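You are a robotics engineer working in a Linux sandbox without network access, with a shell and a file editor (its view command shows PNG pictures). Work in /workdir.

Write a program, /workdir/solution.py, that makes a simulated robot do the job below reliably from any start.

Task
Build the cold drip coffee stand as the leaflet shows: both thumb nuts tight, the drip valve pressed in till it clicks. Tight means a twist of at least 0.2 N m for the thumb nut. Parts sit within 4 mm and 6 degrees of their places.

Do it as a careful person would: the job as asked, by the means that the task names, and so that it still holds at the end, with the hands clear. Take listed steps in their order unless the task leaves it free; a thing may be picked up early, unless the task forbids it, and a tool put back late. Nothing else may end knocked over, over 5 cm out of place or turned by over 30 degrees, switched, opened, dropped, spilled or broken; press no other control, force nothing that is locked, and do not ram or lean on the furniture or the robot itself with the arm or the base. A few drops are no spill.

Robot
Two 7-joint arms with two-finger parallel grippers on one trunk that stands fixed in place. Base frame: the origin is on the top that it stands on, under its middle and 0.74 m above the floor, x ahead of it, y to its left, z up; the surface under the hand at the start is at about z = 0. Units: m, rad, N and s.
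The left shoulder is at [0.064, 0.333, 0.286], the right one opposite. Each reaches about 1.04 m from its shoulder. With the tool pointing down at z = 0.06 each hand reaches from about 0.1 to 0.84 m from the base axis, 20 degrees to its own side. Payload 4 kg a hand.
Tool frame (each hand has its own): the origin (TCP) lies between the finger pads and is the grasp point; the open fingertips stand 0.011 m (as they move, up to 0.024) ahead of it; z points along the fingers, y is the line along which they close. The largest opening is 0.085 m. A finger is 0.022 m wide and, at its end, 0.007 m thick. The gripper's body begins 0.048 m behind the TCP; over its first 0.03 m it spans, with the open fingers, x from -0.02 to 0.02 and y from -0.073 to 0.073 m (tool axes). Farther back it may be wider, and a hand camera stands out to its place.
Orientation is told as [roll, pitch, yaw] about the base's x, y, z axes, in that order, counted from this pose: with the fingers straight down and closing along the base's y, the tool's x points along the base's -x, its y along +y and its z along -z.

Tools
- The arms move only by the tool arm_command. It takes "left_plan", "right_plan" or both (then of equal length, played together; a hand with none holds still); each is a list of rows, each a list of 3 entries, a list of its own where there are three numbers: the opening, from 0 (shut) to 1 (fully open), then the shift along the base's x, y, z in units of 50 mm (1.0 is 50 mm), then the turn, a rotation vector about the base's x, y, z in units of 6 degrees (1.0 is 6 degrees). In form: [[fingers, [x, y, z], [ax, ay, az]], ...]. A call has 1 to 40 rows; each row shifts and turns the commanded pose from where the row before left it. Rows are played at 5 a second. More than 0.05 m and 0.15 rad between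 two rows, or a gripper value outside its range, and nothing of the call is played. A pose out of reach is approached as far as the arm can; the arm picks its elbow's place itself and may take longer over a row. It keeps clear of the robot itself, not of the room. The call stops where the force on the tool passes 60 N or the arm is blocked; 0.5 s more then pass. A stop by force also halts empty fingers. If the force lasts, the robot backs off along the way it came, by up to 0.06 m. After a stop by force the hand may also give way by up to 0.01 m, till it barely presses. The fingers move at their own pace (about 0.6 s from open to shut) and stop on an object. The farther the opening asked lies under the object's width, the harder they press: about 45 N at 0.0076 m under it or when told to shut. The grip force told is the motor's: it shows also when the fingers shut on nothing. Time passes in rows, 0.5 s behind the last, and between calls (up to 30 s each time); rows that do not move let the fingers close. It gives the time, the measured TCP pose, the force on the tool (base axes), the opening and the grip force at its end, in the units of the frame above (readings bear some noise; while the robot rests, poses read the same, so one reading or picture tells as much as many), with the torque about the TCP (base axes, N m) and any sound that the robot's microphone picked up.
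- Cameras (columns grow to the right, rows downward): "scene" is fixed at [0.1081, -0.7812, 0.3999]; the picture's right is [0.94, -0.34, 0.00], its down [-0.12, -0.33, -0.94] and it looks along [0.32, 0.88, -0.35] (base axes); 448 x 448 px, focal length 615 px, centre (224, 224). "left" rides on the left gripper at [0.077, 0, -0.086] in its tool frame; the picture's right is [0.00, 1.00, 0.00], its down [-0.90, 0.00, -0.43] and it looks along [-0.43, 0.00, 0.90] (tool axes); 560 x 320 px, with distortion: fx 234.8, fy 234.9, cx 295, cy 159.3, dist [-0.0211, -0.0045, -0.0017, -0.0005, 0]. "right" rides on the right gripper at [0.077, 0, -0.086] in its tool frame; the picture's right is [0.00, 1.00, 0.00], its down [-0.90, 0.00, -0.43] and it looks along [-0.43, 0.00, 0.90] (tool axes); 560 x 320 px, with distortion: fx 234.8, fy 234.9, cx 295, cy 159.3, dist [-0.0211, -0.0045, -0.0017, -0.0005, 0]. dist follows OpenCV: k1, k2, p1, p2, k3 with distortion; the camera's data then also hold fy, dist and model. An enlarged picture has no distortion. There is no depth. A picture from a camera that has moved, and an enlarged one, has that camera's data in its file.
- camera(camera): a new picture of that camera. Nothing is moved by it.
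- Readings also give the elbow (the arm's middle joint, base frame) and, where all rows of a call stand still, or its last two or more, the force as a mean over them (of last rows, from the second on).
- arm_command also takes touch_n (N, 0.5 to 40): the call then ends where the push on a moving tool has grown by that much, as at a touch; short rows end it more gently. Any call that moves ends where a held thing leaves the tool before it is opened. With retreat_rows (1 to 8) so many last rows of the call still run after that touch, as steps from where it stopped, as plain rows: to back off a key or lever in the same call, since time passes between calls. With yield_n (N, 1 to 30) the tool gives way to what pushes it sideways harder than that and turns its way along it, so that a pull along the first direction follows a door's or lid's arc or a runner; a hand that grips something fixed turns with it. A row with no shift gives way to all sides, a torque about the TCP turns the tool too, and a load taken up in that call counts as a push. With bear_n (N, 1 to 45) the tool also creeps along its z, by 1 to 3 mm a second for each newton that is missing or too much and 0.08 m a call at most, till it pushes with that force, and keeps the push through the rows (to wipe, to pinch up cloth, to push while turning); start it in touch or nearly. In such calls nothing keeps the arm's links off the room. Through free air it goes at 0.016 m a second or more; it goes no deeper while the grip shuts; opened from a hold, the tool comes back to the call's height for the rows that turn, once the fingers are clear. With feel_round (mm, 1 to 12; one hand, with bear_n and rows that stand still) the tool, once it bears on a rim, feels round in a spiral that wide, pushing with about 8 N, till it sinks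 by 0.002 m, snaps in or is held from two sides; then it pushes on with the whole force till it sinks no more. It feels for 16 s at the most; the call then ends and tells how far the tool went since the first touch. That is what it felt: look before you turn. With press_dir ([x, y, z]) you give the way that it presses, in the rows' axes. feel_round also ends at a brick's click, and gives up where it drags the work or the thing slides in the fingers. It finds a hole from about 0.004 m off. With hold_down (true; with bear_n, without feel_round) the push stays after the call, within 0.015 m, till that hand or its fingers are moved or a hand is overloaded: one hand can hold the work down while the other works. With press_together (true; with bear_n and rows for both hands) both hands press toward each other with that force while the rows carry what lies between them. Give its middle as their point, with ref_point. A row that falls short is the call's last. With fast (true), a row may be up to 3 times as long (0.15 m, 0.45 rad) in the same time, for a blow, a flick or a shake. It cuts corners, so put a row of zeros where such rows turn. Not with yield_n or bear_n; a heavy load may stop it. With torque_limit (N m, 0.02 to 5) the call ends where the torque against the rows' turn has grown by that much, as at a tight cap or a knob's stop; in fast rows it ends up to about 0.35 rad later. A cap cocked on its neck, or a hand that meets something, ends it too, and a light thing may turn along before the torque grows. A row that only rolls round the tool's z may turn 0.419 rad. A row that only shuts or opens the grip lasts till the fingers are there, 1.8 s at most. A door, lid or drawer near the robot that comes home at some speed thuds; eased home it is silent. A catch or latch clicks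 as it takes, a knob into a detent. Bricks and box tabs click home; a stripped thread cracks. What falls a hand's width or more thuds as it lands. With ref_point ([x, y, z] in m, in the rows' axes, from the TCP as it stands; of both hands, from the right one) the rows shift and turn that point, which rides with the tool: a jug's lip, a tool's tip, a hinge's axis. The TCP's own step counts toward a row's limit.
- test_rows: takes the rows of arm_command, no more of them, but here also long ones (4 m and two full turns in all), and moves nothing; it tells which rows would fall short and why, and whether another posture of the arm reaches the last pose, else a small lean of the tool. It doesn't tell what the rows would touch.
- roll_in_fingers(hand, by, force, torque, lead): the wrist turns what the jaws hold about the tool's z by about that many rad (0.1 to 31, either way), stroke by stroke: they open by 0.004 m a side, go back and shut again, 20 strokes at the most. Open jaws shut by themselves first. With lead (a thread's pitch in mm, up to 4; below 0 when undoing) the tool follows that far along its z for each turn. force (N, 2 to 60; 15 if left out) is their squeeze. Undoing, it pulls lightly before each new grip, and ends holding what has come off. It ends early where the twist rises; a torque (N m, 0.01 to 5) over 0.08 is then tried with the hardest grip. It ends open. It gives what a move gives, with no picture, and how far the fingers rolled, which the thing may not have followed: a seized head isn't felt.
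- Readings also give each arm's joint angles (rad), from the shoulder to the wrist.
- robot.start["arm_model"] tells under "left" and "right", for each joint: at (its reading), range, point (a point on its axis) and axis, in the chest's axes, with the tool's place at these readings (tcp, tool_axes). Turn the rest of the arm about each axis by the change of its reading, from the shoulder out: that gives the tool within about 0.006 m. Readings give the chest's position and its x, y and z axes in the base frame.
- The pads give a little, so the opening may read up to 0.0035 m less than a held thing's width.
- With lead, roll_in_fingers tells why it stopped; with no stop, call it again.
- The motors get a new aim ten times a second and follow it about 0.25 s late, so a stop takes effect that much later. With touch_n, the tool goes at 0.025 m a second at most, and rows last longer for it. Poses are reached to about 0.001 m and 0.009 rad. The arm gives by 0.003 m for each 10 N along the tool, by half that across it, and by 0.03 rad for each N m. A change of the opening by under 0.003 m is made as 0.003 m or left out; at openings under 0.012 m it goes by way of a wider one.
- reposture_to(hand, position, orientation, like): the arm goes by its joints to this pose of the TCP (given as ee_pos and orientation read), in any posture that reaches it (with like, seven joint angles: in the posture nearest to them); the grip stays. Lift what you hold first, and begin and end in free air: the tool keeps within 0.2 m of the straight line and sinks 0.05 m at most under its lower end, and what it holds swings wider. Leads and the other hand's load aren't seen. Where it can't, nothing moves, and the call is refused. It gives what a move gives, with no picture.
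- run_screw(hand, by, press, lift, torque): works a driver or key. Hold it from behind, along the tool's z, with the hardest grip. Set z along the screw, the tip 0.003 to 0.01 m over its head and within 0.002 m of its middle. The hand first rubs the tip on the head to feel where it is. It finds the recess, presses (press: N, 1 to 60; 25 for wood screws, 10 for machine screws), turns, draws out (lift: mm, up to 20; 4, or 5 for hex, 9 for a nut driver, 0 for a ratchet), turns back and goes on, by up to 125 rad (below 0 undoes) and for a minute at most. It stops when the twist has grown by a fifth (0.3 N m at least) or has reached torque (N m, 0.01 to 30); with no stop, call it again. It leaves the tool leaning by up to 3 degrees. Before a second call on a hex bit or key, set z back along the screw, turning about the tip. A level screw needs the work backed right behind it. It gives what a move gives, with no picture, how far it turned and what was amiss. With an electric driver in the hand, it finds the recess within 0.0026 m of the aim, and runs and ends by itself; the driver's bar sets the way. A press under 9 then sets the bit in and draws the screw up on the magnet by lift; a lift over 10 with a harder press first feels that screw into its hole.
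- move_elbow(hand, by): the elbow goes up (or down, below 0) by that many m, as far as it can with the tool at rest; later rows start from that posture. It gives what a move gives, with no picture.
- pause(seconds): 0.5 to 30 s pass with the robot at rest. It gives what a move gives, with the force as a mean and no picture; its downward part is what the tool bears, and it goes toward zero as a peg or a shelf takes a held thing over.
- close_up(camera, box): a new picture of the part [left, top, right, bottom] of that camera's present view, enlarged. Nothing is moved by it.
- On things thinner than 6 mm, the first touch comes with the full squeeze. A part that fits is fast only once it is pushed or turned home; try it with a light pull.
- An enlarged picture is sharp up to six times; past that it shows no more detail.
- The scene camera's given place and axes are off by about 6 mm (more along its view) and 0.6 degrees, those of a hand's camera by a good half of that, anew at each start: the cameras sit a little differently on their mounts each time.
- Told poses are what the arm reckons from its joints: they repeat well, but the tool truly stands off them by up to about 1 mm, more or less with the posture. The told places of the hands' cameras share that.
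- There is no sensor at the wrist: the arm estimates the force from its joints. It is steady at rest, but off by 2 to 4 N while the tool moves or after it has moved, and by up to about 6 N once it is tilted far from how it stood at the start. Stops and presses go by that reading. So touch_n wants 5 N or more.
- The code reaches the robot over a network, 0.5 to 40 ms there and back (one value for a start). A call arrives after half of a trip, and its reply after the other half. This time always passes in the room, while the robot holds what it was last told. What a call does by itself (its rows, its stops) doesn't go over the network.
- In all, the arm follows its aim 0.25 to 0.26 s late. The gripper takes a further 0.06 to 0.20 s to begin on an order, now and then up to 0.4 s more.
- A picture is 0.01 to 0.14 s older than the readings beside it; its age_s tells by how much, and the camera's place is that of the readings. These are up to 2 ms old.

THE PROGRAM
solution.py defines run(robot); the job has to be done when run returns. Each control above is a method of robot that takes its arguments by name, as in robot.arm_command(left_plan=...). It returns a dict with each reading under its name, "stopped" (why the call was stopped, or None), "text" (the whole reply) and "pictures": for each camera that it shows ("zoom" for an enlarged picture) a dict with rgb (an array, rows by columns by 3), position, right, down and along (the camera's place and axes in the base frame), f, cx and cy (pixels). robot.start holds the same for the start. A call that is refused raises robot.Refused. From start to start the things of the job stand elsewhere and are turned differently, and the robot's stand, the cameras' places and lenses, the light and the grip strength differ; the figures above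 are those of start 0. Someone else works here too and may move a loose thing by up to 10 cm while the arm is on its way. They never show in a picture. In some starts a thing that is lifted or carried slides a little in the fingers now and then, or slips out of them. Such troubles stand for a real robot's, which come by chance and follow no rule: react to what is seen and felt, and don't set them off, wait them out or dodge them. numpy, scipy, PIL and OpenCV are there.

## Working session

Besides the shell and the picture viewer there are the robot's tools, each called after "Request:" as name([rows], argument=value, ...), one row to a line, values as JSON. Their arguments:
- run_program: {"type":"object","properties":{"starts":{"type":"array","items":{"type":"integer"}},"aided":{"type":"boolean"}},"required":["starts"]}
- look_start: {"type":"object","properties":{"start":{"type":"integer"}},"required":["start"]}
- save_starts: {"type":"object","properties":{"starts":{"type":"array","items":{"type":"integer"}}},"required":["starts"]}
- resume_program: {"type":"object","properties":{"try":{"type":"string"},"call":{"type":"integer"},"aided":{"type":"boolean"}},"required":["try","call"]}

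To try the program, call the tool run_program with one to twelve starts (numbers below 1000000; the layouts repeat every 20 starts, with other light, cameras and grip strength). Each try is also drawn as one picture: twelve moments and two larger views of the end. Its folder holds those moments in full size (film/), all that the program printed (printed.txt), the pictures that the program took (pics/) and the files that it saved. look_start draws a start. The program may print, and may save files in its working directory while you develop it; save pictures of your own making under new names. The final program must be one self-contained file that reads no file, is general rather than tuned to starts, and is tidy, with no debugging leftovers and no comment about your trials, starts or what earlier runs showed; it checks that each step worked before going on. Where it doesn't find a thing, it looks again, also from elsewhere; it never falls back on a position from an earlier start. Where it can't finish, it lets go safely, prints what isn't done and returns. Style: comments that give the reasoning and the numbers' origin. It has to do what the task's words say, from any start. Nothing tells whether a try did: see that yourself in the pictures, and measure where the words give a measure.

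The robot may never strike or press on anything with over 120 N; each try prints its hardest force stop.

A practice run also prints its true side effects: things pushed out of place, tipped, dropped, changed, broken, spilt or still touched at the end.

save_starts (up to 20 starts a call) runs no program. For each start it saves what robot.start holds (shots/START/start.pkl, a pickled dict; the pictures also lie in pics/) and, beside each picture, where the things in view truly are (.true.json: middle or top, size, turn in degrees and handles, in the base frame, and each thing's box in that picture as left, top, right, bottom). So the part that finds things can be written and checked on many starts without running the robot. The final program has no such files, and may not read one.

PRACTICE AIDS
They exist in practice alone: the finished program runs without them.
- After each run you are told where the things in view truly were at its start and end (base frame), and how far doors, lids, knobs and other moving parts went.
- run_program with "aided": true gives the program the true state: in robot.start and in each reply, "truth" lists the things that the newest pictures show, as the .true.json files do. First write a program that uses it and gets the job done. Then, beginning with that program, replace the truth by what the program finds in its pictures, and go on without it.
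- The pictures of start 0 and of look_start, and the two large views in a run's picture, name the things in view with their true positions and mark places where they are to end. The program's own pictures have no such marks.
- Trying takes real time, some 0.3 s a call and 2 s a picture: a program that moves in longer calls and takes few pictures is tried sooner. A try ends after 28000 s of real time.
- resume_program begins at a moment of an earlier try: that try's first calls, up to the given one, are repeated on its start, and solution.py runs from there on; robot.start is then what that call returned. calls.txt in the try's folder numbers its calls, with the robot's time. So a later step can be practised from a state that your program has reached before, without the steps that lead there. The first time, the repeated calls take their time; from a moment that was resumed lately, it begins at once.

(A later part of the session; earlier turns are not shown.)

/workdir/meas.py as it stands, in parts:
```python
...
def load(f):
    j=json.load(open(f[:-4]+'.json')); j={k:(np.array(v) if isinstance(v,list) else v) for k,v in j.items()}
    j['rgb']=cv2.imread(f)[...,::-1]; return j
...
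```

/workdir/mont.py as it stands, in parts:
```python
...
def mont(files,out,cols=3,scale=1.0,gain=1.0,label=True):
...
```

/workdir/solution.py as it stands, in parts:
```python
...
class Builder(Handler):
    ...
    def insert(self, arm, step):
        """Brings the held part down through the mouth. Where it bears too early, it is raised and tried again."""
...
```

Request:
run_program(starts=[184,185,186,187,188,189,190,191,192,193,194,195], aided=false)

```text
start 184: the program ran to its end; ended at 1735 s after 733 calls; force stops 0; side effects: none; picture: runs/044_start184/film.png
truly, at the start (base frame, m): stand base middle [0.303, 0.05, 0.132], turned 128.0 degrees; long sleeve middle [0.501, 0.295, 0.07], turned -82.0 degrees; short sleeve middle [0.516, 0.196, 0.053], turned -82.0 degrees; stand shelf middle [0.2, 0.274, 0.017], turned -88.0 degrees; long sleeve middle [0.508, 0.245, 0.07], turned -82.0 degrees; short sleeve middle [0.523, 0.146, 0.053], turned -82.0 degrees; stand shelf middle [0.29, 0.277, 0.017], turned -88.0 degrees; coffee jug middle [0.446, -0.214, 0.046], turned -177.0 degrees; grounds cup middle [0.588, -0.418, 0.034], turned -112.0 degrees; water tank middle [0.509, -0.089, 0.051], turned 88.0 degrees; steel filter middle [0.503, 0.024, 0.023], turned 47.0 degrees; cup lid middle [0.246, -0.284, 0.008], turned -118.0 degrees; tank lid middle [0.441, -0.35, 0.008], turned 135.0 degrees; thumb nut middle [0.573, 0.498, 0.007], turned 93.0 degrees; thumb nut middle [0.622, 0.291, 0.007], turned -69.0 degrees; drip valve middle [0.529, -0.175, 0.066], turned -94.0 degrees
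truly, at the end (base frame, m): stand base middle [0.303, 0.05, 0.132], turned 128.0 degrees; long sleeve middle [0.26, 0.105, 0.082], turned -122.0 degrees; short sleeve middle [0.26, 0.105, 0.194], turned 47.0 degrees; stand shelf middle [0.304, 0.05, 0.147], turned -52.0 degrees; long sleeve middle [0.347, -0.005, 0.082], turned -137.0 degrees; short sleeve middle [0.346, -0.006, 0.194], turned 37.0 degrees; stand shelf middle [0.303, 0.05, 0.242], turned 128.0 degrees; coffee jug middle [0.304, 0.05, 0.062], turned -153.0 degrees; grounds cup middle [0.304, 0.05, 0.17], turned -24.0 degrees; water tank middle [0.302, 0.05, 0.281], turned 136.0 degrees; steel filter middle [0.305, 0.05, 0.178], turned 84.0 degrees; cup lid middle [0.305, 0.05, 0.204], turned 10.0 degrees; tank lid middle [0.302, 0.05, 0.332], turned -122.0 degrees; thumb nut middle [0.26, 0.105, 0.254], turned 136.0 degrees; thumb nut middle [0.346, -0.005, 0.254], turned -16.0 degrees; drip valve middle [0.302, 0.05, 0.296], turned -166.0 degrees
The stand is built: both thumb nuts are tight and the drip valve has clicked in.

start 185: the program ran to its end; ended at 1904 s after 761 calls; force stops 0; side effects: none; picture: runs/044_start185/film.png
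truly, at the start (base frame, m): stand base middle [0.317, 0.018, 0.132], turned -27.0 degrees; long sleeve middle [0.395, 0.315, 0.07], turned -88.0 degrees; short sleeve middle [0.398, 0.215, 0.053], turned -88.0 degrees; stand shelf middle [0.161, 0.312, 0.017], turned -98.0 degrees; long sleeve middle [0.396, 0.265, 0.07], turned -88.0 degrees; short sleeve middle [0.399, 0.166, 0.053], turned -88.0 degrees; stand shelf middle [0.25, 0.3, 0.017], turned -98.0 degrees; coffee jug middle [0.127, -0.015, 0.046], turned -104.0 degrees; grounds cup middle [0.215, -0.342, 0.034], turned 70.0 degrees; water tank middle [0.188, -0.155, 0.051], turned 169.0 degrees; steel filter middle [0.323, -0.28, 0.023], turned -143.0 degrees; cup lid middle [0.047, -0.214, 0.008], turned -171.0 degrees; tank lid middle [0.465, -0.346, 0.008], turned -36.0 degrees; thumb nut middle [0.497, 0.34, 0.007], turned -50.0 degrees; thumb nut middle [0.526, 0.398, 0.007], turned -7.0 degrees; drip valve middle [0.383, -0.149, 0.066], turned -101.0 degrees
truly, at the end (base frame, m): stand base middle [0.317, 0.02, 0.132], turned -27.0 degrees; long sleeve middle [0.254, 0.052, 0.082], turned -105.0 degrees; short sleeve middle [0.379, -0.013, 0.194], turned 43.0 degrees; stand shelf middle [0.317, 0.02, 0.147], turned 153.0 degrees; long sleeve middle [0.379, -0.013, 0.082], turned -166.0 degrees; short sleeve middle [0.255, 0.052, 0.194], turned 145.0 degrees; stand shelf middle [0.317, 0.019, 0.242], turned 152.0 degrees; coffee jug middle [0.317, 0.02, 0.062], turned -12.0 degrees; grounds cup middle [0.317, 0.019, 0.17], turned -177.0 degrees; water tank middle [0.317, 0.019, 0.281], turned -39.0 degrees; steel filter middle [0.318, 0.019, 0.178], turned -20.0 degrees; cup lid middle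 [0.318, 0.019, 0.204], turned -29.0 degrees; tank lid middle [0.317, 0.019, 0.332], turned 88.0 degrees; thumb nut middle [0.255, 0.052, 0.254], turned 34.0 degrees; thumb nut middle [0.379, -0.013, 0.254], turned 72.0 degrees; drip valve middle [0.317, 0.019, 0.296], turned -169.0 degrees
The stand is built: both thumb nuts are tight and the drip valve has clicked in.

start 186: the program ran to its end; ended at 2172 s after 858 calls; force stops 0; side effects: none; picture: runs/044_start186/film.png
truly, at the start (base frame, m): stand base middle [0.19, 0.083, 0.132], turned -73.0 degrees; long sleeve middle [0.495, 0.423, 0.07], turned -103.0 degrees; short sleeve middle [0.473, 0.325, 0.053], turned -103.0 degrees; stand shelf middle [0.254, 0.363, 0.017], turned -94.0 degrees; long sleeve middle [0.484, 0.374, 0.07], turned -103.0 degrees; short sleeve middle [0.462, 0.276, 0.053], turned -103.0 degrees; stand shelf middle [0.344, 0.357, 0.017], turned -94.0 degrees; coffee jug middle [0.417, 0.057, 0.046], turned 94.0 degrees; grounds cup middle [0.239, -0.145, 0.034], turned -80.0 degrees; water tank middle [0.335, -0.209, 0.051], turned -157.0 degrees; steel filter middle [0.469, 0.195, 0.023], turned -130.0 degrees; cup lid middle [0.193, -0.301, 0.008], turned 91.0 degrees; tank lid middle [0.498, -0.302, 0.008], turned -89.0 degrees; thumb nut middle [0.15, 0.23, 0.007], turned -48.0 degrees; thumb nut middle [0.493, 0.535, 0.007], turned 134.0 degrees; drip valve middle [0.429, -0.11, 0.066], turned -119.0 degrees
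truly, at the end (base frame, m): stand base middle [0.189, 0.083, 0.132], turned -73.0 degrees; long sleeve middle [0.17, 0.15, 0.082], turned -172.0 degrees; short sleeve middle [0.21, 0.016, 0.194], turned 23.0 degrees; stand shelf middle [0.19, 0.083, 0.242], turned -73.0 degrees; long sleeve middle [0.209, 0.016, 0.082], turned -165.0 degrees; short sleeve middle [0.169, 0.15, 0.194], turned 33.0 degrees; stand shelf middle [0.19, 0.083, 0.147], turned 107.0 degrees; coffee jug middle [0.189, 0.083, 0.062], turned -110.0 degrees; grounds cup middle [0.191, 0.083, 0.17], turned 28.0 degrees; water tank middle [0.19, 0.083, 0.281], turned -46.0 degrees; steel filter middle [0.192, 0.083, 0.178], turned -43.0 degrees; cup lid middle [0.191, 0.083, 0.204], turned -63.0 degrees; tank lid middle [0.19, 0.083, 0.332], turned -23.0 degrees; thumb nut middle [0.209, 0.016, 0.254], turned 152.0 degrees; thumb nut middle [0.169, 0.15, 0.254], turned 154.0 degrees; drip valve middle [0.19, 0.083, 0.296], turned 157.0 degrees
Looking whether it has fallen into its place, since the long sleeve has slipped in the fingers.
Looking again, since the long sleeve does not show in its place.
Looking again, since the long sleeve is not where it was.
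The stand is built: both thumb nuts are tight and the drip valve has clicked in.

start 187: the program ran to its end; ended at 1860 s after 759 calls; force stops 0; side effects: none; picture: runs/044_start187/film.png
truly, at the start (base frame, m): stand base middle [0.305, 0.194, 0.132], turned -177.0 degrees; long sleeve middle [0.526, 0.42, 0.07], turned -58.0 degrees; short sleeve middle [0.579, 0.336, 0.053], turned -58.0 degrees; stand shelf middle [0.35, 0.388, 0.017], turned -89.0 degrees; long sleeve middle [0.553, 0.378, 0.07], turned -58.0 degrees; short sleeve middle [0.606, 0.294, 0.053], turned -58.0 degrees; stand shelf middle [0.44, 0.39, 0.017], turned -89.0 degrees; coffee jug middle [0.469, 0.104, 0.046], turned -60.0 degrees; grounds cup middle [0.472, -0.256, 0.034], turned 62.0 degrees; water tank middle [0.465, -0.16, 0.051], turned -101.0 degrees; steel filter middle [0.294, 0.043, 0.023], turned 16.0 degrees; tank lid middle [0.21, -0.259, 0.008], turned 38.0 degrees; thumb nut middle [0.511, 0.51, 0.007], turned -39.0 degrees; thumb nut middle [0.17, 0.401, 0.007], turned -22.0 degrees; drip valve middle [0.439, -0.071, 0.066], turned -108.0 degrees; valve holder middle [0.438, -0.07, 0.016], turned -108.0 degrees
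truly, at the end (base frame, m): stand base middle [0.304, 0.195, 0.132], turned -176.0 degrees; long sleeve middle [0.373, 0.2, 0.082], turned 68.0 degrees; short sleeve middle [0.374, 0.2, 0.194], turned 66.0 degrees; stand shelf middle [0.304, 0.195, 0.242], turned -176.0 degrees; long sleeve middle [0.234, 0.19, 0.082], turned -74.0 degrees; short sleeve middle [0.235, 0.191, 0.194], turned 65.0 degrees; stand shelf middle [0.304, 0.196, 0.147], turned -176.0 degrees; coffee jug middle [0.304, 0.194, 0.062], turned -36.0 degrees; grounds cup middle [0.305, 0.195, 0.17], turned 16.0 degrees; water tank middle [0.304, 0.195, 0.281], turned -127.0 degrees; cup lid middle [0.305, 0.195, 0.204], turned 110.0 degrees; tank lid middle [0.305, 0.195, 0.332], turned 42.0 degrees; thumb nut middle [0.374, 0.2, 0.254], turned -101.0 degrees; thumb nut middle [0.234, 0.19, 0.254], turned -33.0 degrees; drip valve middle [0.304, 0.195, 0.296], turned -2.0 degrees; yellow lid middle [0.35, -0.728, 0.02], turned -90.0 degrees
The stand is built: both thumb nuts are tight and the drip valve has clicked in.

start 188: the program ran to its end; ended at 1855 s after 754 calls; force stops 0; side effects: none; picture: runs/044_start188/film.png
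truly, at the start (base frame, m): stand base middle [0.394, 0.036, 0.132], turned 175.0 degrees; long sleeve middle [0.515, 0.381, 0.07], turned -97.0 degrees; short sleeve middle [0.502, 0.282, 0.053], turned -97.0 degrees; stand shelf middle [0.244, 0.287, 0.017], turned -125.0 degrees; long sleeve middle [0.509, 0.331, 0.07], turned -97.0 degrees; short sleeve middle [0.496, 0.232, 0.053], turned -97.0 degrees; stand shelf middle [0.318, 0.235, 0.017], turned -125.0 degrees; coffee jug middle [0.327, -0.094, 0.046], turned 138.0 degrees; grounds cup middle [0.331, -0.22, 0.034], turned 166.0 degrees; water tank middle [0.519, -0.244, 0.051], turned -34.0 degrees; steel filter middle [0.42, -0.149, 0.023], turned 90.0 degrees; cup lid middle [0.154, -0.192, 0.008], turned 147.0 degrees; tank lid middle [0.367, -0.407, 0.008], turned -171.0 degrees; thumb nut middle [0.409, 0.365, 0.007], turned 112.0 degrees; thumb nut middle [0.296, 0.46, 0.007], turned 110.0 degrees; drip valve middle [0.512, -0.119, 0.066], turned -103.0 degrees
truly, at the end (base frame, m): stand base middle [0.395, 0.036, 0.132], turned 174.0 degrees; long sleeve middle [0.325, 0.043, 0.082], turned 6.0 degrees; short sleeve middle [0.325, 0.043, 0.194], turned 17.0 degrees; stand shelf middle [0.395, 0.036, 0.242], turned 174.0 degrees; long sleeve middle [0.464, 0.028, 0.082], turned 6.0 degrees; short sleeve middle [0.464, 0.029, 0.194], turned -93.0 degrees; stand shelf middle [0.395, 0.036, 0.147], turned -6.0 degrees; coffee jug middle [0.394, 0.035, 0.062], turned 22.0 degrees; grounds cup middle [0.395, 0.036, 0.17], turned -20.0 degrees; water tank middle [0.394, 0.036, 0.281], turned 80.0 degrees; steel filter middle [0.395, 0.037, 0.178], turned -157.0 degrees; cup lid middle [0.395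, 0.037, 0.204], turned -39.0 degrees; tank lid middle [0.394, 0.036, 0.332], turned 101.0 degrees; thumb nut middle [0.325, 0.044, 0.254], turned -128.0 degrees; thumb nut middle [0.464, 0.029, 0.254], turned 89.0 degrees; drip valve middle [0.394, 0.036, 0.296], turned -139.0 degrees
The stand is built: both thumb nuts are tight and the drip valve has clicked in.

start 189: the program ran to its end; ended at 1890 s after 746 calls; force stops 0; side effects: none; picture: runs/044_start189/film.png
truly, at the start (base frame, m): stand base middle [0.42, 0.06, 0.132], turned -144.0 degrees; long sleeve middle [0.537, 0.38, 0.07], turned -87.0 degrees; short sleeve middle [0.543, 0.28, 0.053], turned -87.0 degrees; stand shelf middle [0.351, 0.29, 0.017], turned -72.0 degrees; long sleeve middle [0.54, 0.33, 0.07], turned -87.0 degrees; short sleeve middle [0.545, 0.23, 0.053], turned -87.0 degrees; stand shelf middle [0.437, 0.318, 0.017], turned -72.0 degrees; coffee jug middle [0.485, -0.161, 0.046], turned -47.0 degrees; grounds cup middle [0.284, -0.104, 0.034], turned -71.0 degrees; water tank middle [0.385, -0.232, 0.051], turned 39.0 degrees; steel filter middle [0.262, 0.105, 0.023], turned 158.0 degrees; cup lid middle [0.408, -0.332, 0.008], turned -69.0 degrees; tank lid middle [0.178, -0.191, 0.008], turned -136.0 degrees; thumb nut middle [0.188, 0.149, 0.007], turned -134.0 degrees; thumb nut middle [0.419, 0.441, 0.007], turned 85.0 degrees; drip valve middle [0.388, -0.109, 0.066], turned -72.0 degrees
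truly, at the end (base frame, m): stand base middle [0.42, 0.06, 0.132], turned -144.0 degrees; long sleeve middle [0.477, 0.101, 0.082], turned -111.0 degrees; short sleeve middle [0.476, 0.102, 0.194], turned -101.0 degrees; stand shelf middle [0.42, 0.06, 0.242], turned 36.0 degrees; long sleeve middle [0.363, 0.018, 0.082], turned -120.0 degrees; short sleeve middle [0.364, 0.018, 0.194], turned -110.0 degrees; stand shelf middle [0.42, 0.06, 0.147], turned -144.0 degrees; coffee jug middle [0.421, 0.06, 0.062], turned -31.0 degrees; grounds cup middle [0.421, 0.06, 0.17], turned 5.0 degrees; water tank middle [0.421, 0.059, 0.281], turned 66.0 degrees; cup lid middle [0.421, 0.061, 0.204], turned -23.0 degrees; tank lid middle [0.421, 0.059, 0.332], turned -99.0 degrees; thumb nut middle [0.364, 0.018, 0.254], turned -63.0 degrees; thumb nut middle [0.476, 0.101, 0.254], turned 57.0 degrees; drip valve middle [0.421, 0.059, 0.296], turned -146.0 degrees
The stand is built: both thumb nuts are tight and the drip valve has clicked in.

start 190: the program ran to its end; ended at 1851 s after 754 calls; force stops 0; side effects: none; picture: runs/044_start190/film.png
truly, at the start (base frame, m): stand base middle [0.26, 0.069, 0.132], turned -111.0 degrees; long sleeve middle [0.487, 0.419, 0.07], turned -83.0 degrees; short sleeve middle [0.499, 0.32, 0.053], turned -83.0 degrees; stand shelf middle [0.206, 0.318, 0.017], turned -79.0 degrees; long sleeve middle [0.493, 0.369, 0.07], turned -83.0 degrees; short sleeve middle [0.505, 0.27, 0.053], turned -83.0 degrees; stand shelf middle [0.295, 0.335, 0.017], turned -79.0 degrees; coffee jug middle [0.239, -0.174, 0.046], turned 114.0 degrees; grounds cup middle [0.449, -0.317, 0.034], turned -93.0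 degrees; water tank middle [0.418, 0.089, 0.051], turned -138.0 degrees; steel filter middle [0.498, 0.065, 0.023], turned -90.0 degrees; cup lid middle [0.555, -0.27, 0.008], turned 28.0 degrees; tank lid middle [0.344, -0.132, 0.008], turned -67.0 degrees; thumb nut middle [0.453, 0.506, 0.007], turned 166.0 degrees; thumb nut middle [0.57, 0.303, 0.007], turned 13.0 degrees; drip valve middle [0.483, -0.116, 0.066], turned -80.0 degrees
truly, at the end (base frame, m): stand base middle [0.26, 0.069, 0.132], turned -111.0 degrees; long sleeve middle [0.285, 0.135, 0.082], turned -135.0 degrees; short sleeve middle [0.286, 0.135, 0.194], turned -113.0 degrees; stand shelf middle [0.26, 0.07, 0.242], turned 69.0 degrees; long sleeve middle [0.235, 0.004, 0.082], turned -145.0 degrees; short sleeve middle [0.235, 0.005, 0.194], turned -111.0 degrees; stand shelf middle [0.261, 0.07, 0.147], turned 69.0 degrees; coffee jug middle [0.261, 0.07, 0.062], turned -76.0 degrees; grounds cup middle [0.261, 0.07, 0.17], turned -35.0 degrees; water tank middle [0.26, 0.07, 0.281], turned -79.0 degrees; steel filter middle [0.261, 0.07, 0.178], turned -40.0 degrees; cup lid middle [0.26, 0.07, 0.204], turned 87.0 degrees; tank lid middle [0.26, 0.069, 0.332], turned 30.0 degrees; thumb nut middle [0.286, 0.135, 0.254], turned 147.0 degrees; thumb nut middle [0.235, 0.004, 0.254], turned 13.0 degrees; drip valve middle [0.26, 0.07, 0.296], turned 71.0 degrees
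The stand is built: both thumb nuts are tight and the drip valve has clicked in.

start 191: the program ran to its end; ended at 1833 s after 765 calls; force stops 0; side effects: none; picture: runs/044_start191/film.png
truly, at the start (base frame, m): stand base middle [0.203, 0.153, 0.132], turned -135.0 degrees; long sleeve middle [0.434, 0.447, 0.07], turned -93.0 degrees; short sleeve middle [0.429, 0.347, 0.053], turned -93.0 degrees; stand shelf middle [0.255, 0.392, 0.017], turned -87.0 degrees; long sleeve middle [0.431, 0.397, 0.07], turned -93.0 degrees; short sleeve middle [0.427, 0.297, 0.053], turned -93.0 degrees; stand shelf middle [0.345, 0.397, 0.017], turned -87.0 degrees; coffee jug middle [0.405, 0.104, 0.046], turned -76.0 degrees; grounds cup middle [0.251, -0.323, 0.034], turned 94.0 degrees; water tank middle [0.366, -0.147, 0.051], turned 160.0 degrees; steel filter middle [0.451, 0.197, 0.023], turned -61.0 degrees; tank lid middle [0.394, -0.007, 0.008], turned 22.0 degrees; thumb nut middle [0.136, 0.435, 0.007], turned 22.0 degrees; thumb nut middle [0.23, 0.534, 0.007], turned -124.0 degrees; drip valve middle [0.462, -0.1, 0.066], turned -101.0 degrees; valve holder middle [0.461, -0.099, 0.016], turned -101.0 degrees
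truly, at the end (base frame, m): stand base middle [0.204, 0.153, 0.132], turned -135.0 degrees; long sleeve middle [0.253, 0.202, 0.082], turned -128.0 degrees; short sleeve middle [0.155, 0.103, 0.194], turned 11.0 degrees; stand shelf middle [0.204, 0.153, 0.242], turned -135.0 degrees; long sleeve middle [0.155, 0.103, 0.082], turned -38.0 degrees; short sleeve middle [0.253, 0.203, 0.194], turned 63.0 degrees; stand shelf middle [0.205, 0.153, 0.147], turned -135.0 degrees; coffee jug middle [0.203, 0.154, 0.062], turned -61.0 degrees; grounds cup middle [0.204, 0.153, 0.17], turned 139.0 degrees; water tank middle [0.204, 0.153, 0.281], turned -156.0 degrees; steel filter middle [0.204, 0.153, 0.178], turned -34.0 degrees; cup lid middle [0.204, 0.153, 0.204], turned -151.0 degrees; tank lid middle [0.204, 0.153, 0.332], turned 67.0 degrees; thumb nut middle [0.254, 0.202, 0.254], turned 0.0 degrees; thumb nut middle [0.155, 0.103, 0.254], turned -166.0 degrees; drip valve middle [0.204, 0.153, 0.296], turned 4.0 degrees
The stand is built: both thumb nuts are tight and the drip valve has clicked in.

start 192: the program ran to its end; ended at 1900 s after 723 calls; force stops 0; side effects: none; picture: runs/044_start192/film.png
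truly, at the start (base frame, m): stand base middle [0.287, 0.087, 0.132], turned 91.0 degrees; long sleeve middle [0.436, 0.362, 0.07], turned -87.0 degrees; short sleeve middle [0.442, 0.262, 0.053], turned -87.0 degrees; stand shelf middle [0.244, 0.409, 0.017], turned -87.0 degrees; long sleeve middle [0.439, 0.312, 0.07], turned -87.0 degrees; short sleeve middle [0.445, 0.212, 0.053], turned -87.0 degrees; stand shelf middle [0.334, 0.414, 0.017], turned -87.0 degrees; coffee jug middle [0.428, 0.062, 0.046], turned -107.0 degrees; grounds cup middle [0.176, -0.201, 0.034], turned -34.0 degrees; water tank middle [0.113, 0.077, 0.051], turned -76.0 degrees; steel filter middle [0.285, -0.214, 0.023], turned -90.0 degrees; cup lid middle [0.337, -0.099, 0.008], turned -160.0 degrees; tank lid middle [0.258, -0.301, 0.008], turned 175.0 degrees; thumb nut middle [0.214, 0.251, 0.007], turned 162.0 degrees; drip valve middle [0.433, -0.03, 0.066], turned -56.0 degrees; peg holder middle [0.44, 0.287, 0.015], turned -87.0 degrees
truly, at the end (base frame, m): stand base middle [0.287, 0.087, 0.132], turned 91.0 degrees; long sleeve middle [0.288, 0.017, 0.082], turned -166.0 degrees; short sleeve middle [0.286, 0.157, 0.194], turned 64.0 degrees; stand shelf middle [0.287, 0.087, 0.242], turned 91.0 degrees; long sleeve middle [0.287, 0.158, 0.082], turned 74.0 degrees; short sleeve middle [0.288, 0.018, 0.194], turned 43.0 degrees; stand shelf middle [0.288, 0.087, 0.147], turned -89.0 degrees; coffee jug middle [0.287, 0.087, 0.062], turned 15.0 degrees; grounds cup middle [0.288, 0.087, 0.17], turned 57.0 degrees; water tank middle [0.286, 0.087, 0.281], turned 12.0 degrees; cup lid middle [0.289, 0.087, 0.204], turned -50.0 degrees; tank lid middle [0.287,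 0.087, 0.332], turned -74.0 degrees; thumb nut middle [0.288, 0.017, 0.254], turned 108.0 degrees; thumb nut middle [0.286, 0.157, 0.254], turned -116.0 degrees; drip valve middle [0.286, 0.087, 0.296], turned 105.0 degrees; yellow lid middle [0.25, -0.728, 0.02], turned -90.0 degrees
The stand is built: both thumb nuts are tight and the drip valve has clicked in.

start 193: the program ran to its end; ended at 1915 s after 761 calls; force stops 0; side effects: none; picture: runs/044_start193/film.png
truly, at the start (base frame, m): stand base middle [0.329, 0.079, 0.132], turned 82.0 degrees; long sleeve middle [0.492, 0.357, 0.07], turned -89.0 degrees; short sleeve middle [0.493, 0.257, 0.053], turned -89.0 degrees; stand shelf middle [0.23, 0.34, 0.017], turned -87.0 degrees; long sleeve middle [0.493, 0.307, 0.07], turned -89.0 degrees; short sleeve middle [0.494, 0.207, 0.053], turned -89.0 degrees; stand shelf middle [0.32, 0.345, 0.017], turned -87.0 degrees; coffee jug middle [0.41, 0.241, 0.046], turned -69.0 degrees; grounds cup middle [0.148, -0.138, 0.034], turned 126.0 degrees; water tank middle [0.156, 0.112, 0.051], turned 151.0 degrees; steel filter middle [0.443, -0.028, 0.023], turned -168.0 degrees; cup lid middle [0.253, -0.176, 0.008], turned -77.0 degrees; tank lid middle [0.446, -0.33, 0.008], turned 170.0 degrees; thumb nut middle [0.256, 0.485, 0.007], turned 5.0 degrees; thumb nut middle [0.566, 0.316, 0.007], turned -92.0 degrees; drip valve middle [0.496, 0.048, 0.066], turned -84.0 degrees
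truly, at the end (base frame, m): stand base middle [0.329, 0.079, 0.132], turned 82.0 degrees; long sleeve middle [0.338, 0.148, 0.082], turned 32.0 degrees; short sleeve middle [0.318, 0.01, 0.194], turned 73.0 degrees; stand shelf middle [0.328, 0.079, 0.147], turned 82.0 degrees; long sleeve middle [0.319, 0.009, 0.082], turned 22.0 degrees; short sleeve middle [0.339, 0.148, 0.194], turned -167.0 degrees; stand shelf middle [0.328, 0.079, 0.242], turned -98.0 degrees; coffee jug middle [0.329, 0.079, 0.062], turned -77.0 degrees; grounds cup middle [0.329, 0.079, 0.17], turned -152.0 degrees; water tank middle [0.329, 0.08, 0.281], turned -118.0 degrees; cup lid middle [0.329, 0.078, 0.204], turned 5.0 degrees; tank lid middle [0.329, 0.079, 0.332], turned -127.0 degrees; thumb nut middle [0.319, 0.01, 0.254], turned -88.0 degrees; thumb nut middle [0.339, 0.148, 0.254], turned -75.0 degrees; drip valve middle [0.329, 0.08, 0.296], turned 158.0 degrees; yellow lid middle [0.35, -0.778, 0.02], turned -90.0 degrees
The stand is built: both thumb nuts are tight and the drip valve has clicked in.

start 194: the program ran to its end; ended at 2143 s after 863 calls; force stops 0; side effects: none; picture: runs/044_start194/film.png
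truly, at the start (base frame, m): stand base middle [0.145, 0.044, 0.132], turned 97.0 degrees; long sleeve middle [0.481, 0.429, 0.07], turned -94.0 degrees; short sleeve middle [0.475, 0.329, 0.053], turned -94.0 degrees; stand shelf middle [0.23, 0.267, 0.017], turned -116.0 degrees; long sleeve middle [0.478, 0.379, 0.07], turned -94.0 degrees; short sleeve middle [0.472, 0.279, 0.053], turned -94.0 degrees; stand shelf middle [0.31, 0.227, 0.017], turned -116.0 degrees; coffee jug middle [0.36, 0.056, 0.046], turned 19.0 degrees; grounds cup middle [0.182, -0.133, 0.034], turned -167.0 degrees; water tank middle [0.466, -0.264, 0.051], turned -172.0 degrees; steel filter middle [0.448, 0.039, 0.023], turned -107.0 degrees; cup lid middle [0.429, -0.374, 0.008], turned 120.0 degrees; tank lid middle [0.182, -0.374, 0.008], turned 5.0 degrees; thumb nut middle [0.446, 0.501, 0.007], turned 12.0 degrees; thumb nut middle [0.293, 0.449, 0.007], turned -72.0 degrees; drip valve middle [0.328, -0.156, 0.066], turned -79.0 degrees
truly, at the end (base frame, m): stand base middle [0.145, 0.045, 0.132], turned 97.0 degrees; long sleeve middle [0.136, 0.115, 0.082], turned -176.0 degrees; short sleeve middle [0.137, 0.115, 0.194], turned -156.0 degrees; stand shelf middle [0.145, 0.046, 0.242], turned -83.0 degrees; long sleeve middle [0.153, -0.024, 0.082], turned -168.0 degrees; short sleeve middle [0.153, -0.024, 0.194], turned -146.0 degrees; stand shelf middle [0.145, 0.046, 0.147], turned -83.0 degrees; coffee jug middle [0.144, 0.046, 0.062], turned -39.0 degrees; grounds cup middle [0.145, 0.045, 0.17], turned -71.0 degrees; water tank middle [0.144, 0.045, 0.281], turned -104.0 degrees; steel filter middle [0.146, 0.045, 0.178], turned -14.0 degrees; cup lid middle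 [0.146, 0.045, 0.204], turned -128.0 degrees; tank lid middle [0.144, 0.045, 0.332], turned 11.0 degrees; thumb nut middle [0.136, 0.115, 0.254], turned 35.0 degrees; thumb nut middle [0.153, -0.024, 0.254], turned 10.0 degrees; drip valve middle [0.144, 0.045, 0.296], turned -163.0 degrees
Looking again, since the jug has slipped in the fingers.
Looking again, since the cup lid has slipped in the fingers.
The stand is built: both thumb nuts are tight and the drip valve has clicked in.

start 195: the program ran to its end; ended at 2165 s after 877 calls; force stops 0; side effects: none; picture: runs/044_start195/film.png
truly, at the start (base frame, m): stand base middle [0.346, 0.001, 0.132], turned -78.0 degrees; long sleeve middle [0.516, 0.321, 0.07], turned -104.0 degrees; short sleeve middle [0.492, 0.224, 0.053], turned -104.0 degrees; stand shelf middle [0.196, 0.264, 0.017], turned -90.0 degrees; long sleeve middle [0.504, 0.272, 0.07], turned -104.0 degrees; short sleeve middle [0.481, 0.175, 0.053], turned -104.0 degrees; stand shelf middle [0.286, 0.264, 0.017], turned -90.0 degrees; coffee jug middle [0.474, 0.029, 0.046], turned 28.0 degrees; grounds cup middle [0.34, -0.176, 0.034], turned -146.0 degrees; water tank middle [0.317, -0.344, 0.051], turned 65.0 degrees; steel filter middle [0.202, 0.023, 0.023], turned -149.0 degrees; cup lid middle [0.501, -0.439, 0.008], turned 119.0 degrees; tank lid middle [0.528, -0.257, 0.008], turned 172.0 degrees; thumb nut middle [0.413, 0.54, 0.007], turned 95.0 degrees; thumb nut middle [0.33, 0.408, 0.007], turned 20.0 degrees; drip valve middle [0.49, -0.125, 0.066], turned -71.0 degrees
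truly, at the end (base frame, m): stand base middle [0.346, 0.0, 0.132], turned -77.0 degrees; long sleeve middle [0.361, -0.067, 0.082], turned 60.0 degrees; short sleeve middle [0.361, -0.068, 0.194], turned -121.0 degrees; stand shelf middle [0.346, 0.001, 0.147], turned -77.0 degrees; long sleeve middle [0.331, 0.069, 0.082], turned 59.0 degrees; short sleeve middle [0.331, 0.069, 0.194], turned 59.0 degrees; stand shelf middle [0.346, 0.001, 0.242], turned 103.0 degrees; coffee jug middle [0.345, 0.001, 0.062], turned 154.0 degrees; grounds cup middle [0.346, 0.001, 0.17], turned -44.0 degrees; water tank middle [0.345, 0.001, 0.281], turned -13.0 degrees; tank lid middle [0.345, 0.001, 0.332], turned -135.0 degrees; thumb nut middle [0.331, 0.069, 0.254], turned 172.0 degrees; thumb nut middle [0.361, -0.068, 0.254], turned 12.0 degrees; drip valve middle [0.345, 0.001, 0.296], turned -159.0 degrees; yellow lid middle [0.35, -0.828, 0.02], turned -90.0 degrees
Looking again, since the filter is not where it was.
Looking again, since the water tank has slipped in the fingers.
The stand is built: both thumb nuts are tight and the drip valve has clicked in.
```

```bash
cd /workdir && cmp solution.py runs/044_start195/solution.py && cmp solution.py bak/solution_044.py && echo "same file" && python3 - <<'E'
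import glob,json,re,sys,cv2,numpy as np
sys.path.insert(0,'/workdir'); from mont import mont
# Per start: pictures aimed at the cup's place that show most amber near the middle, early (open cup) and last (finished stand)
base={187:(0.305,0.195),189:(0.42,0.06),192:(0.287,0.087),193:(0.329,0.079),195:(0.346,0.001)}
for n,(x,y) in base.items():
    fs=sorted(glob.glob(f'runs/044_start{n}/pics/*_zoom.png'),key=lambda f:int(f.split('/')[-1].split('_')[0]))
    out=[]
    for i,f in enumerate(fs):
        j=json.load(open(f[:-4]+'.json')); d=np.array([x,y,0.18])-j['position']
        z=d@j['along']; u=d@j['right']/z*j['f']+j['cx']; v=d@j['down']/z*j['f']+j['cy']
        if z>0 and 20<u<540 and 20<v<300 and abs(np.linalg.norm(d)-0.33)<0.006: out.append((i,f.split('/')[-1][:-9],int(u),int(v)))
    print(n,len(fs),out)
E
```

```text
same file
187 168 [(69, '342', 288, 168), (70, '344', 278, 175), (145, '689', 293, 128)]
189 163 [(69, '343', 293, 154), (70, '345', 272, 162), (149, '719', 295, 47)]
192 165 [(70, '324', 277, 174), (71, '326', 283, 177), (88, '411', 291, 146), (89, '413', 258, 105), (98, '454', 297, 155)]
193 169 [(5, '030', 367, 251), (70, '342', 292, 198), (71, '344', 284, 189), (98, '462', 304, 135)]
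195 201 [(85, '394', 280, 177), (86, '398', 266, 161), (178, '821', 261, 123), (187, '860', 289, 63)]
```

```bash
cd /workdir && python3 - <<'E'
import glob,json,sys,cv2,numpy as np
sys.path.insert(0,'/workdir'); from mont import mont
base={187:(0.305,0.195),189:(0.42,0.06),192:(0.287,0.087),193:(0.329,0.079),195:(0.346,0.001)}
first={187:69,189:69,192:70,193:70,195:85}
ims=[]
for n,(x,y) in base.items():
    fs=sorted(glob.glob(f'runs/044_start{n}/pics/*_zoom.png'),key=lambda f:int(f.split('/')[-1].split('_')[0]))
    for f in (fs[first[n]],fs[first[n]+1],fs[-3],fs[-2]):
        j=json.load(open(f[:-4]+'.json')); d=np.array([x,y,0.19])-j['position']
        z=d@j['along']; u=d@j['right']/z*j['f']+j['cx']; v=d@j['down']/z*j['f']+j['cy']; r=0.075*j['f']/z
        im=cv2.resize(cv2.getRectSubPix(cv2.imread(f),(int(2*r),int(2*r)),(float(u),float(v))),(280,280),interpolation=cv2.INTER_CUBIC)
        cv2.putText(im,f'{n}:'+f.split('/')[-1][:-9],(3,14),0,0.5,(0,0,255),1); ims.append(im)
mont(ims,'tmp/m.png',4,1.0,1.4)
E
```

```text
(no output)
```

View /workdir/tmp/m.png

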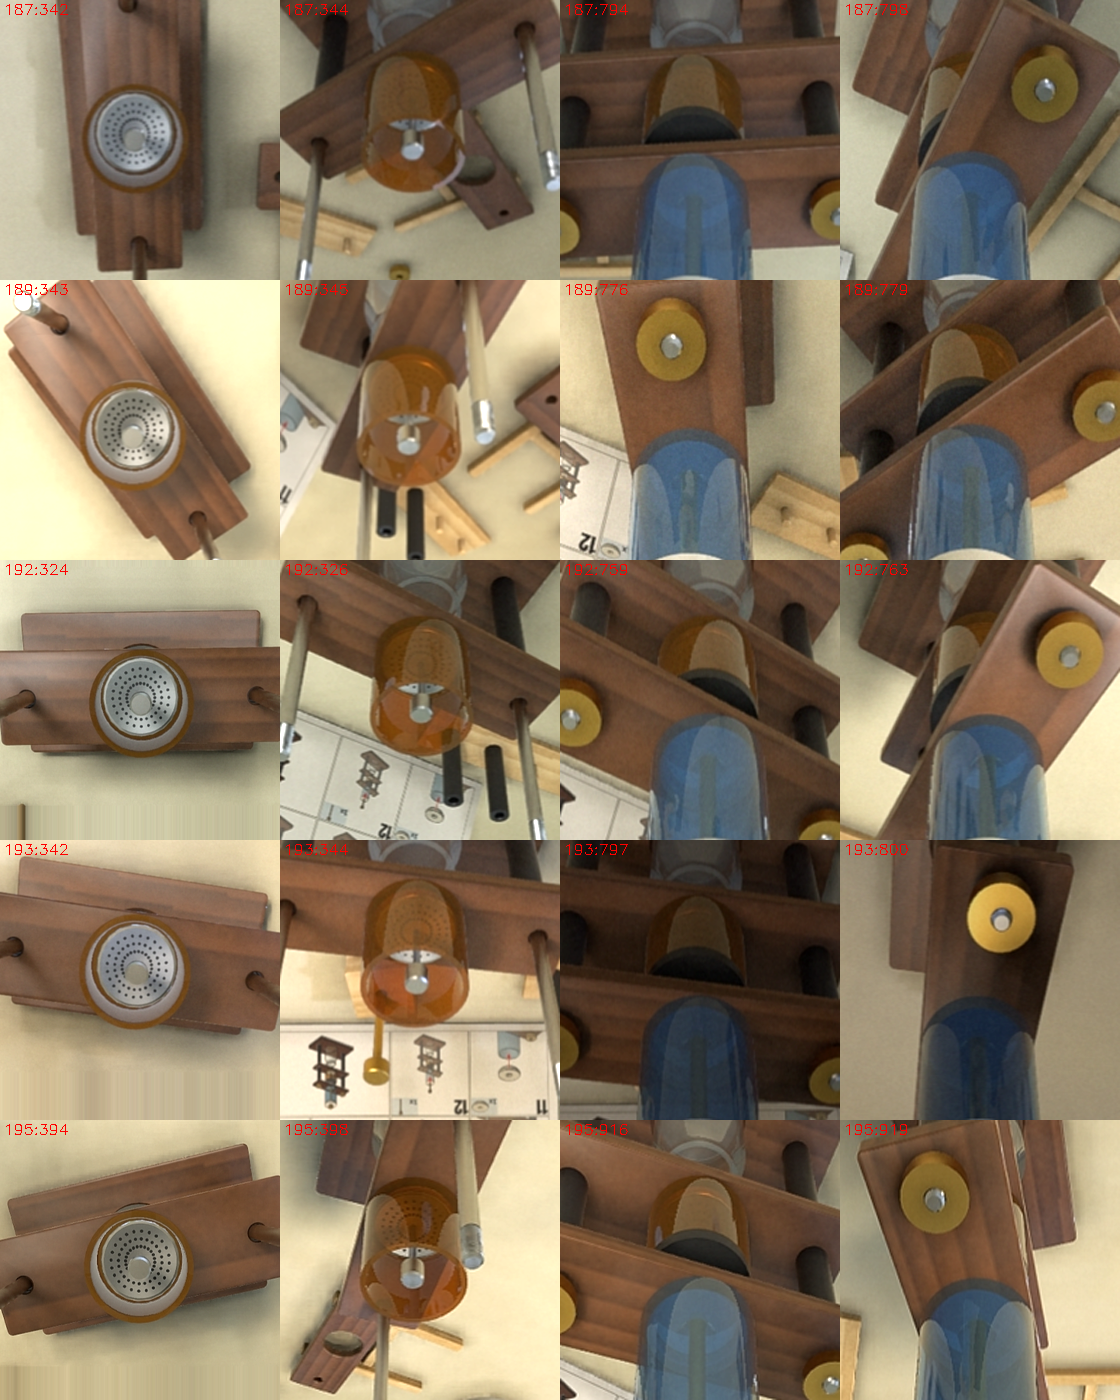

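View /workdir/runs/044_start195/film.png

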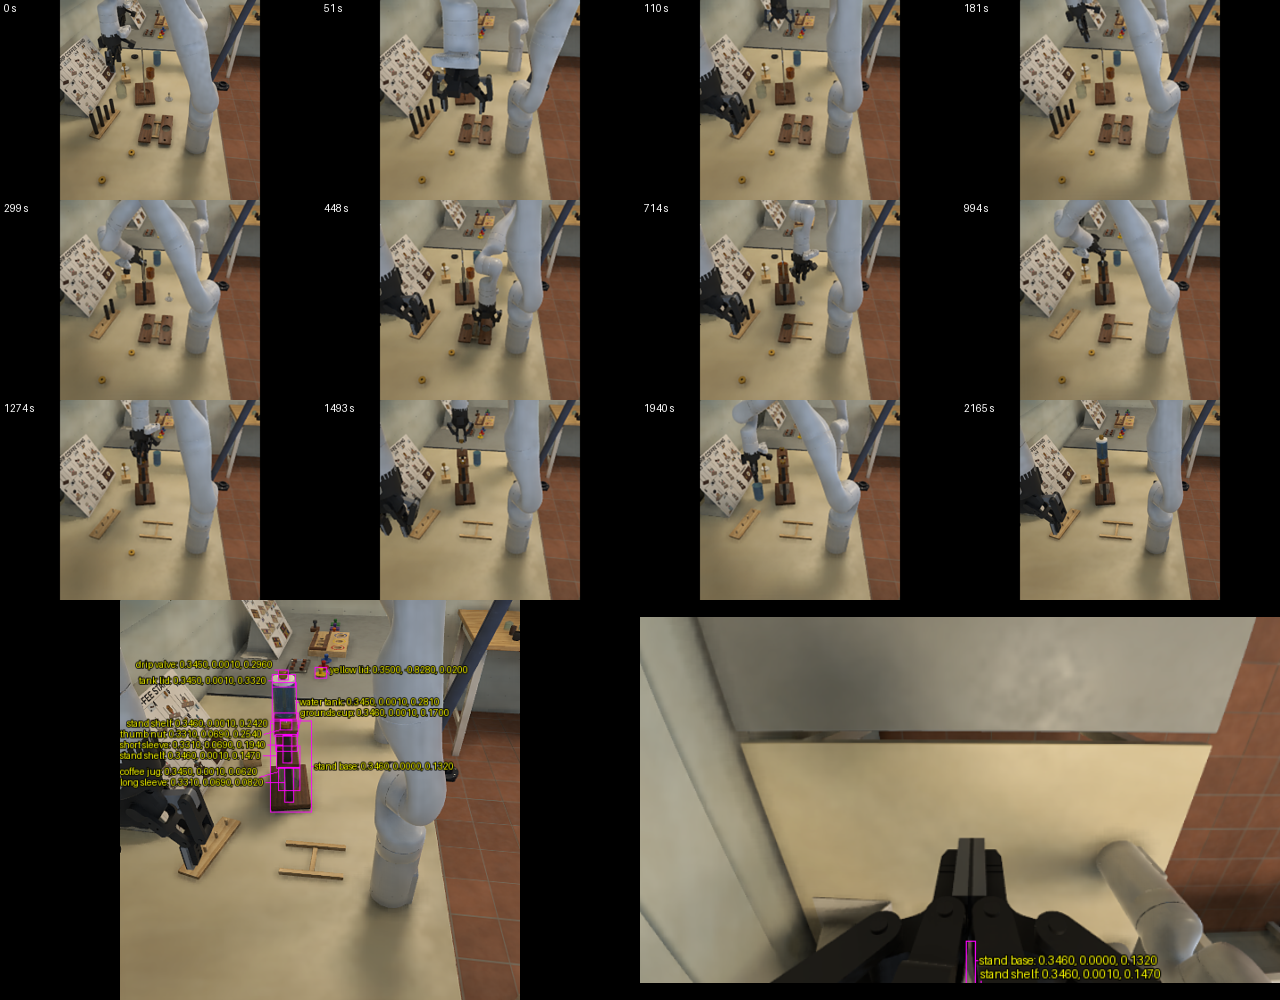

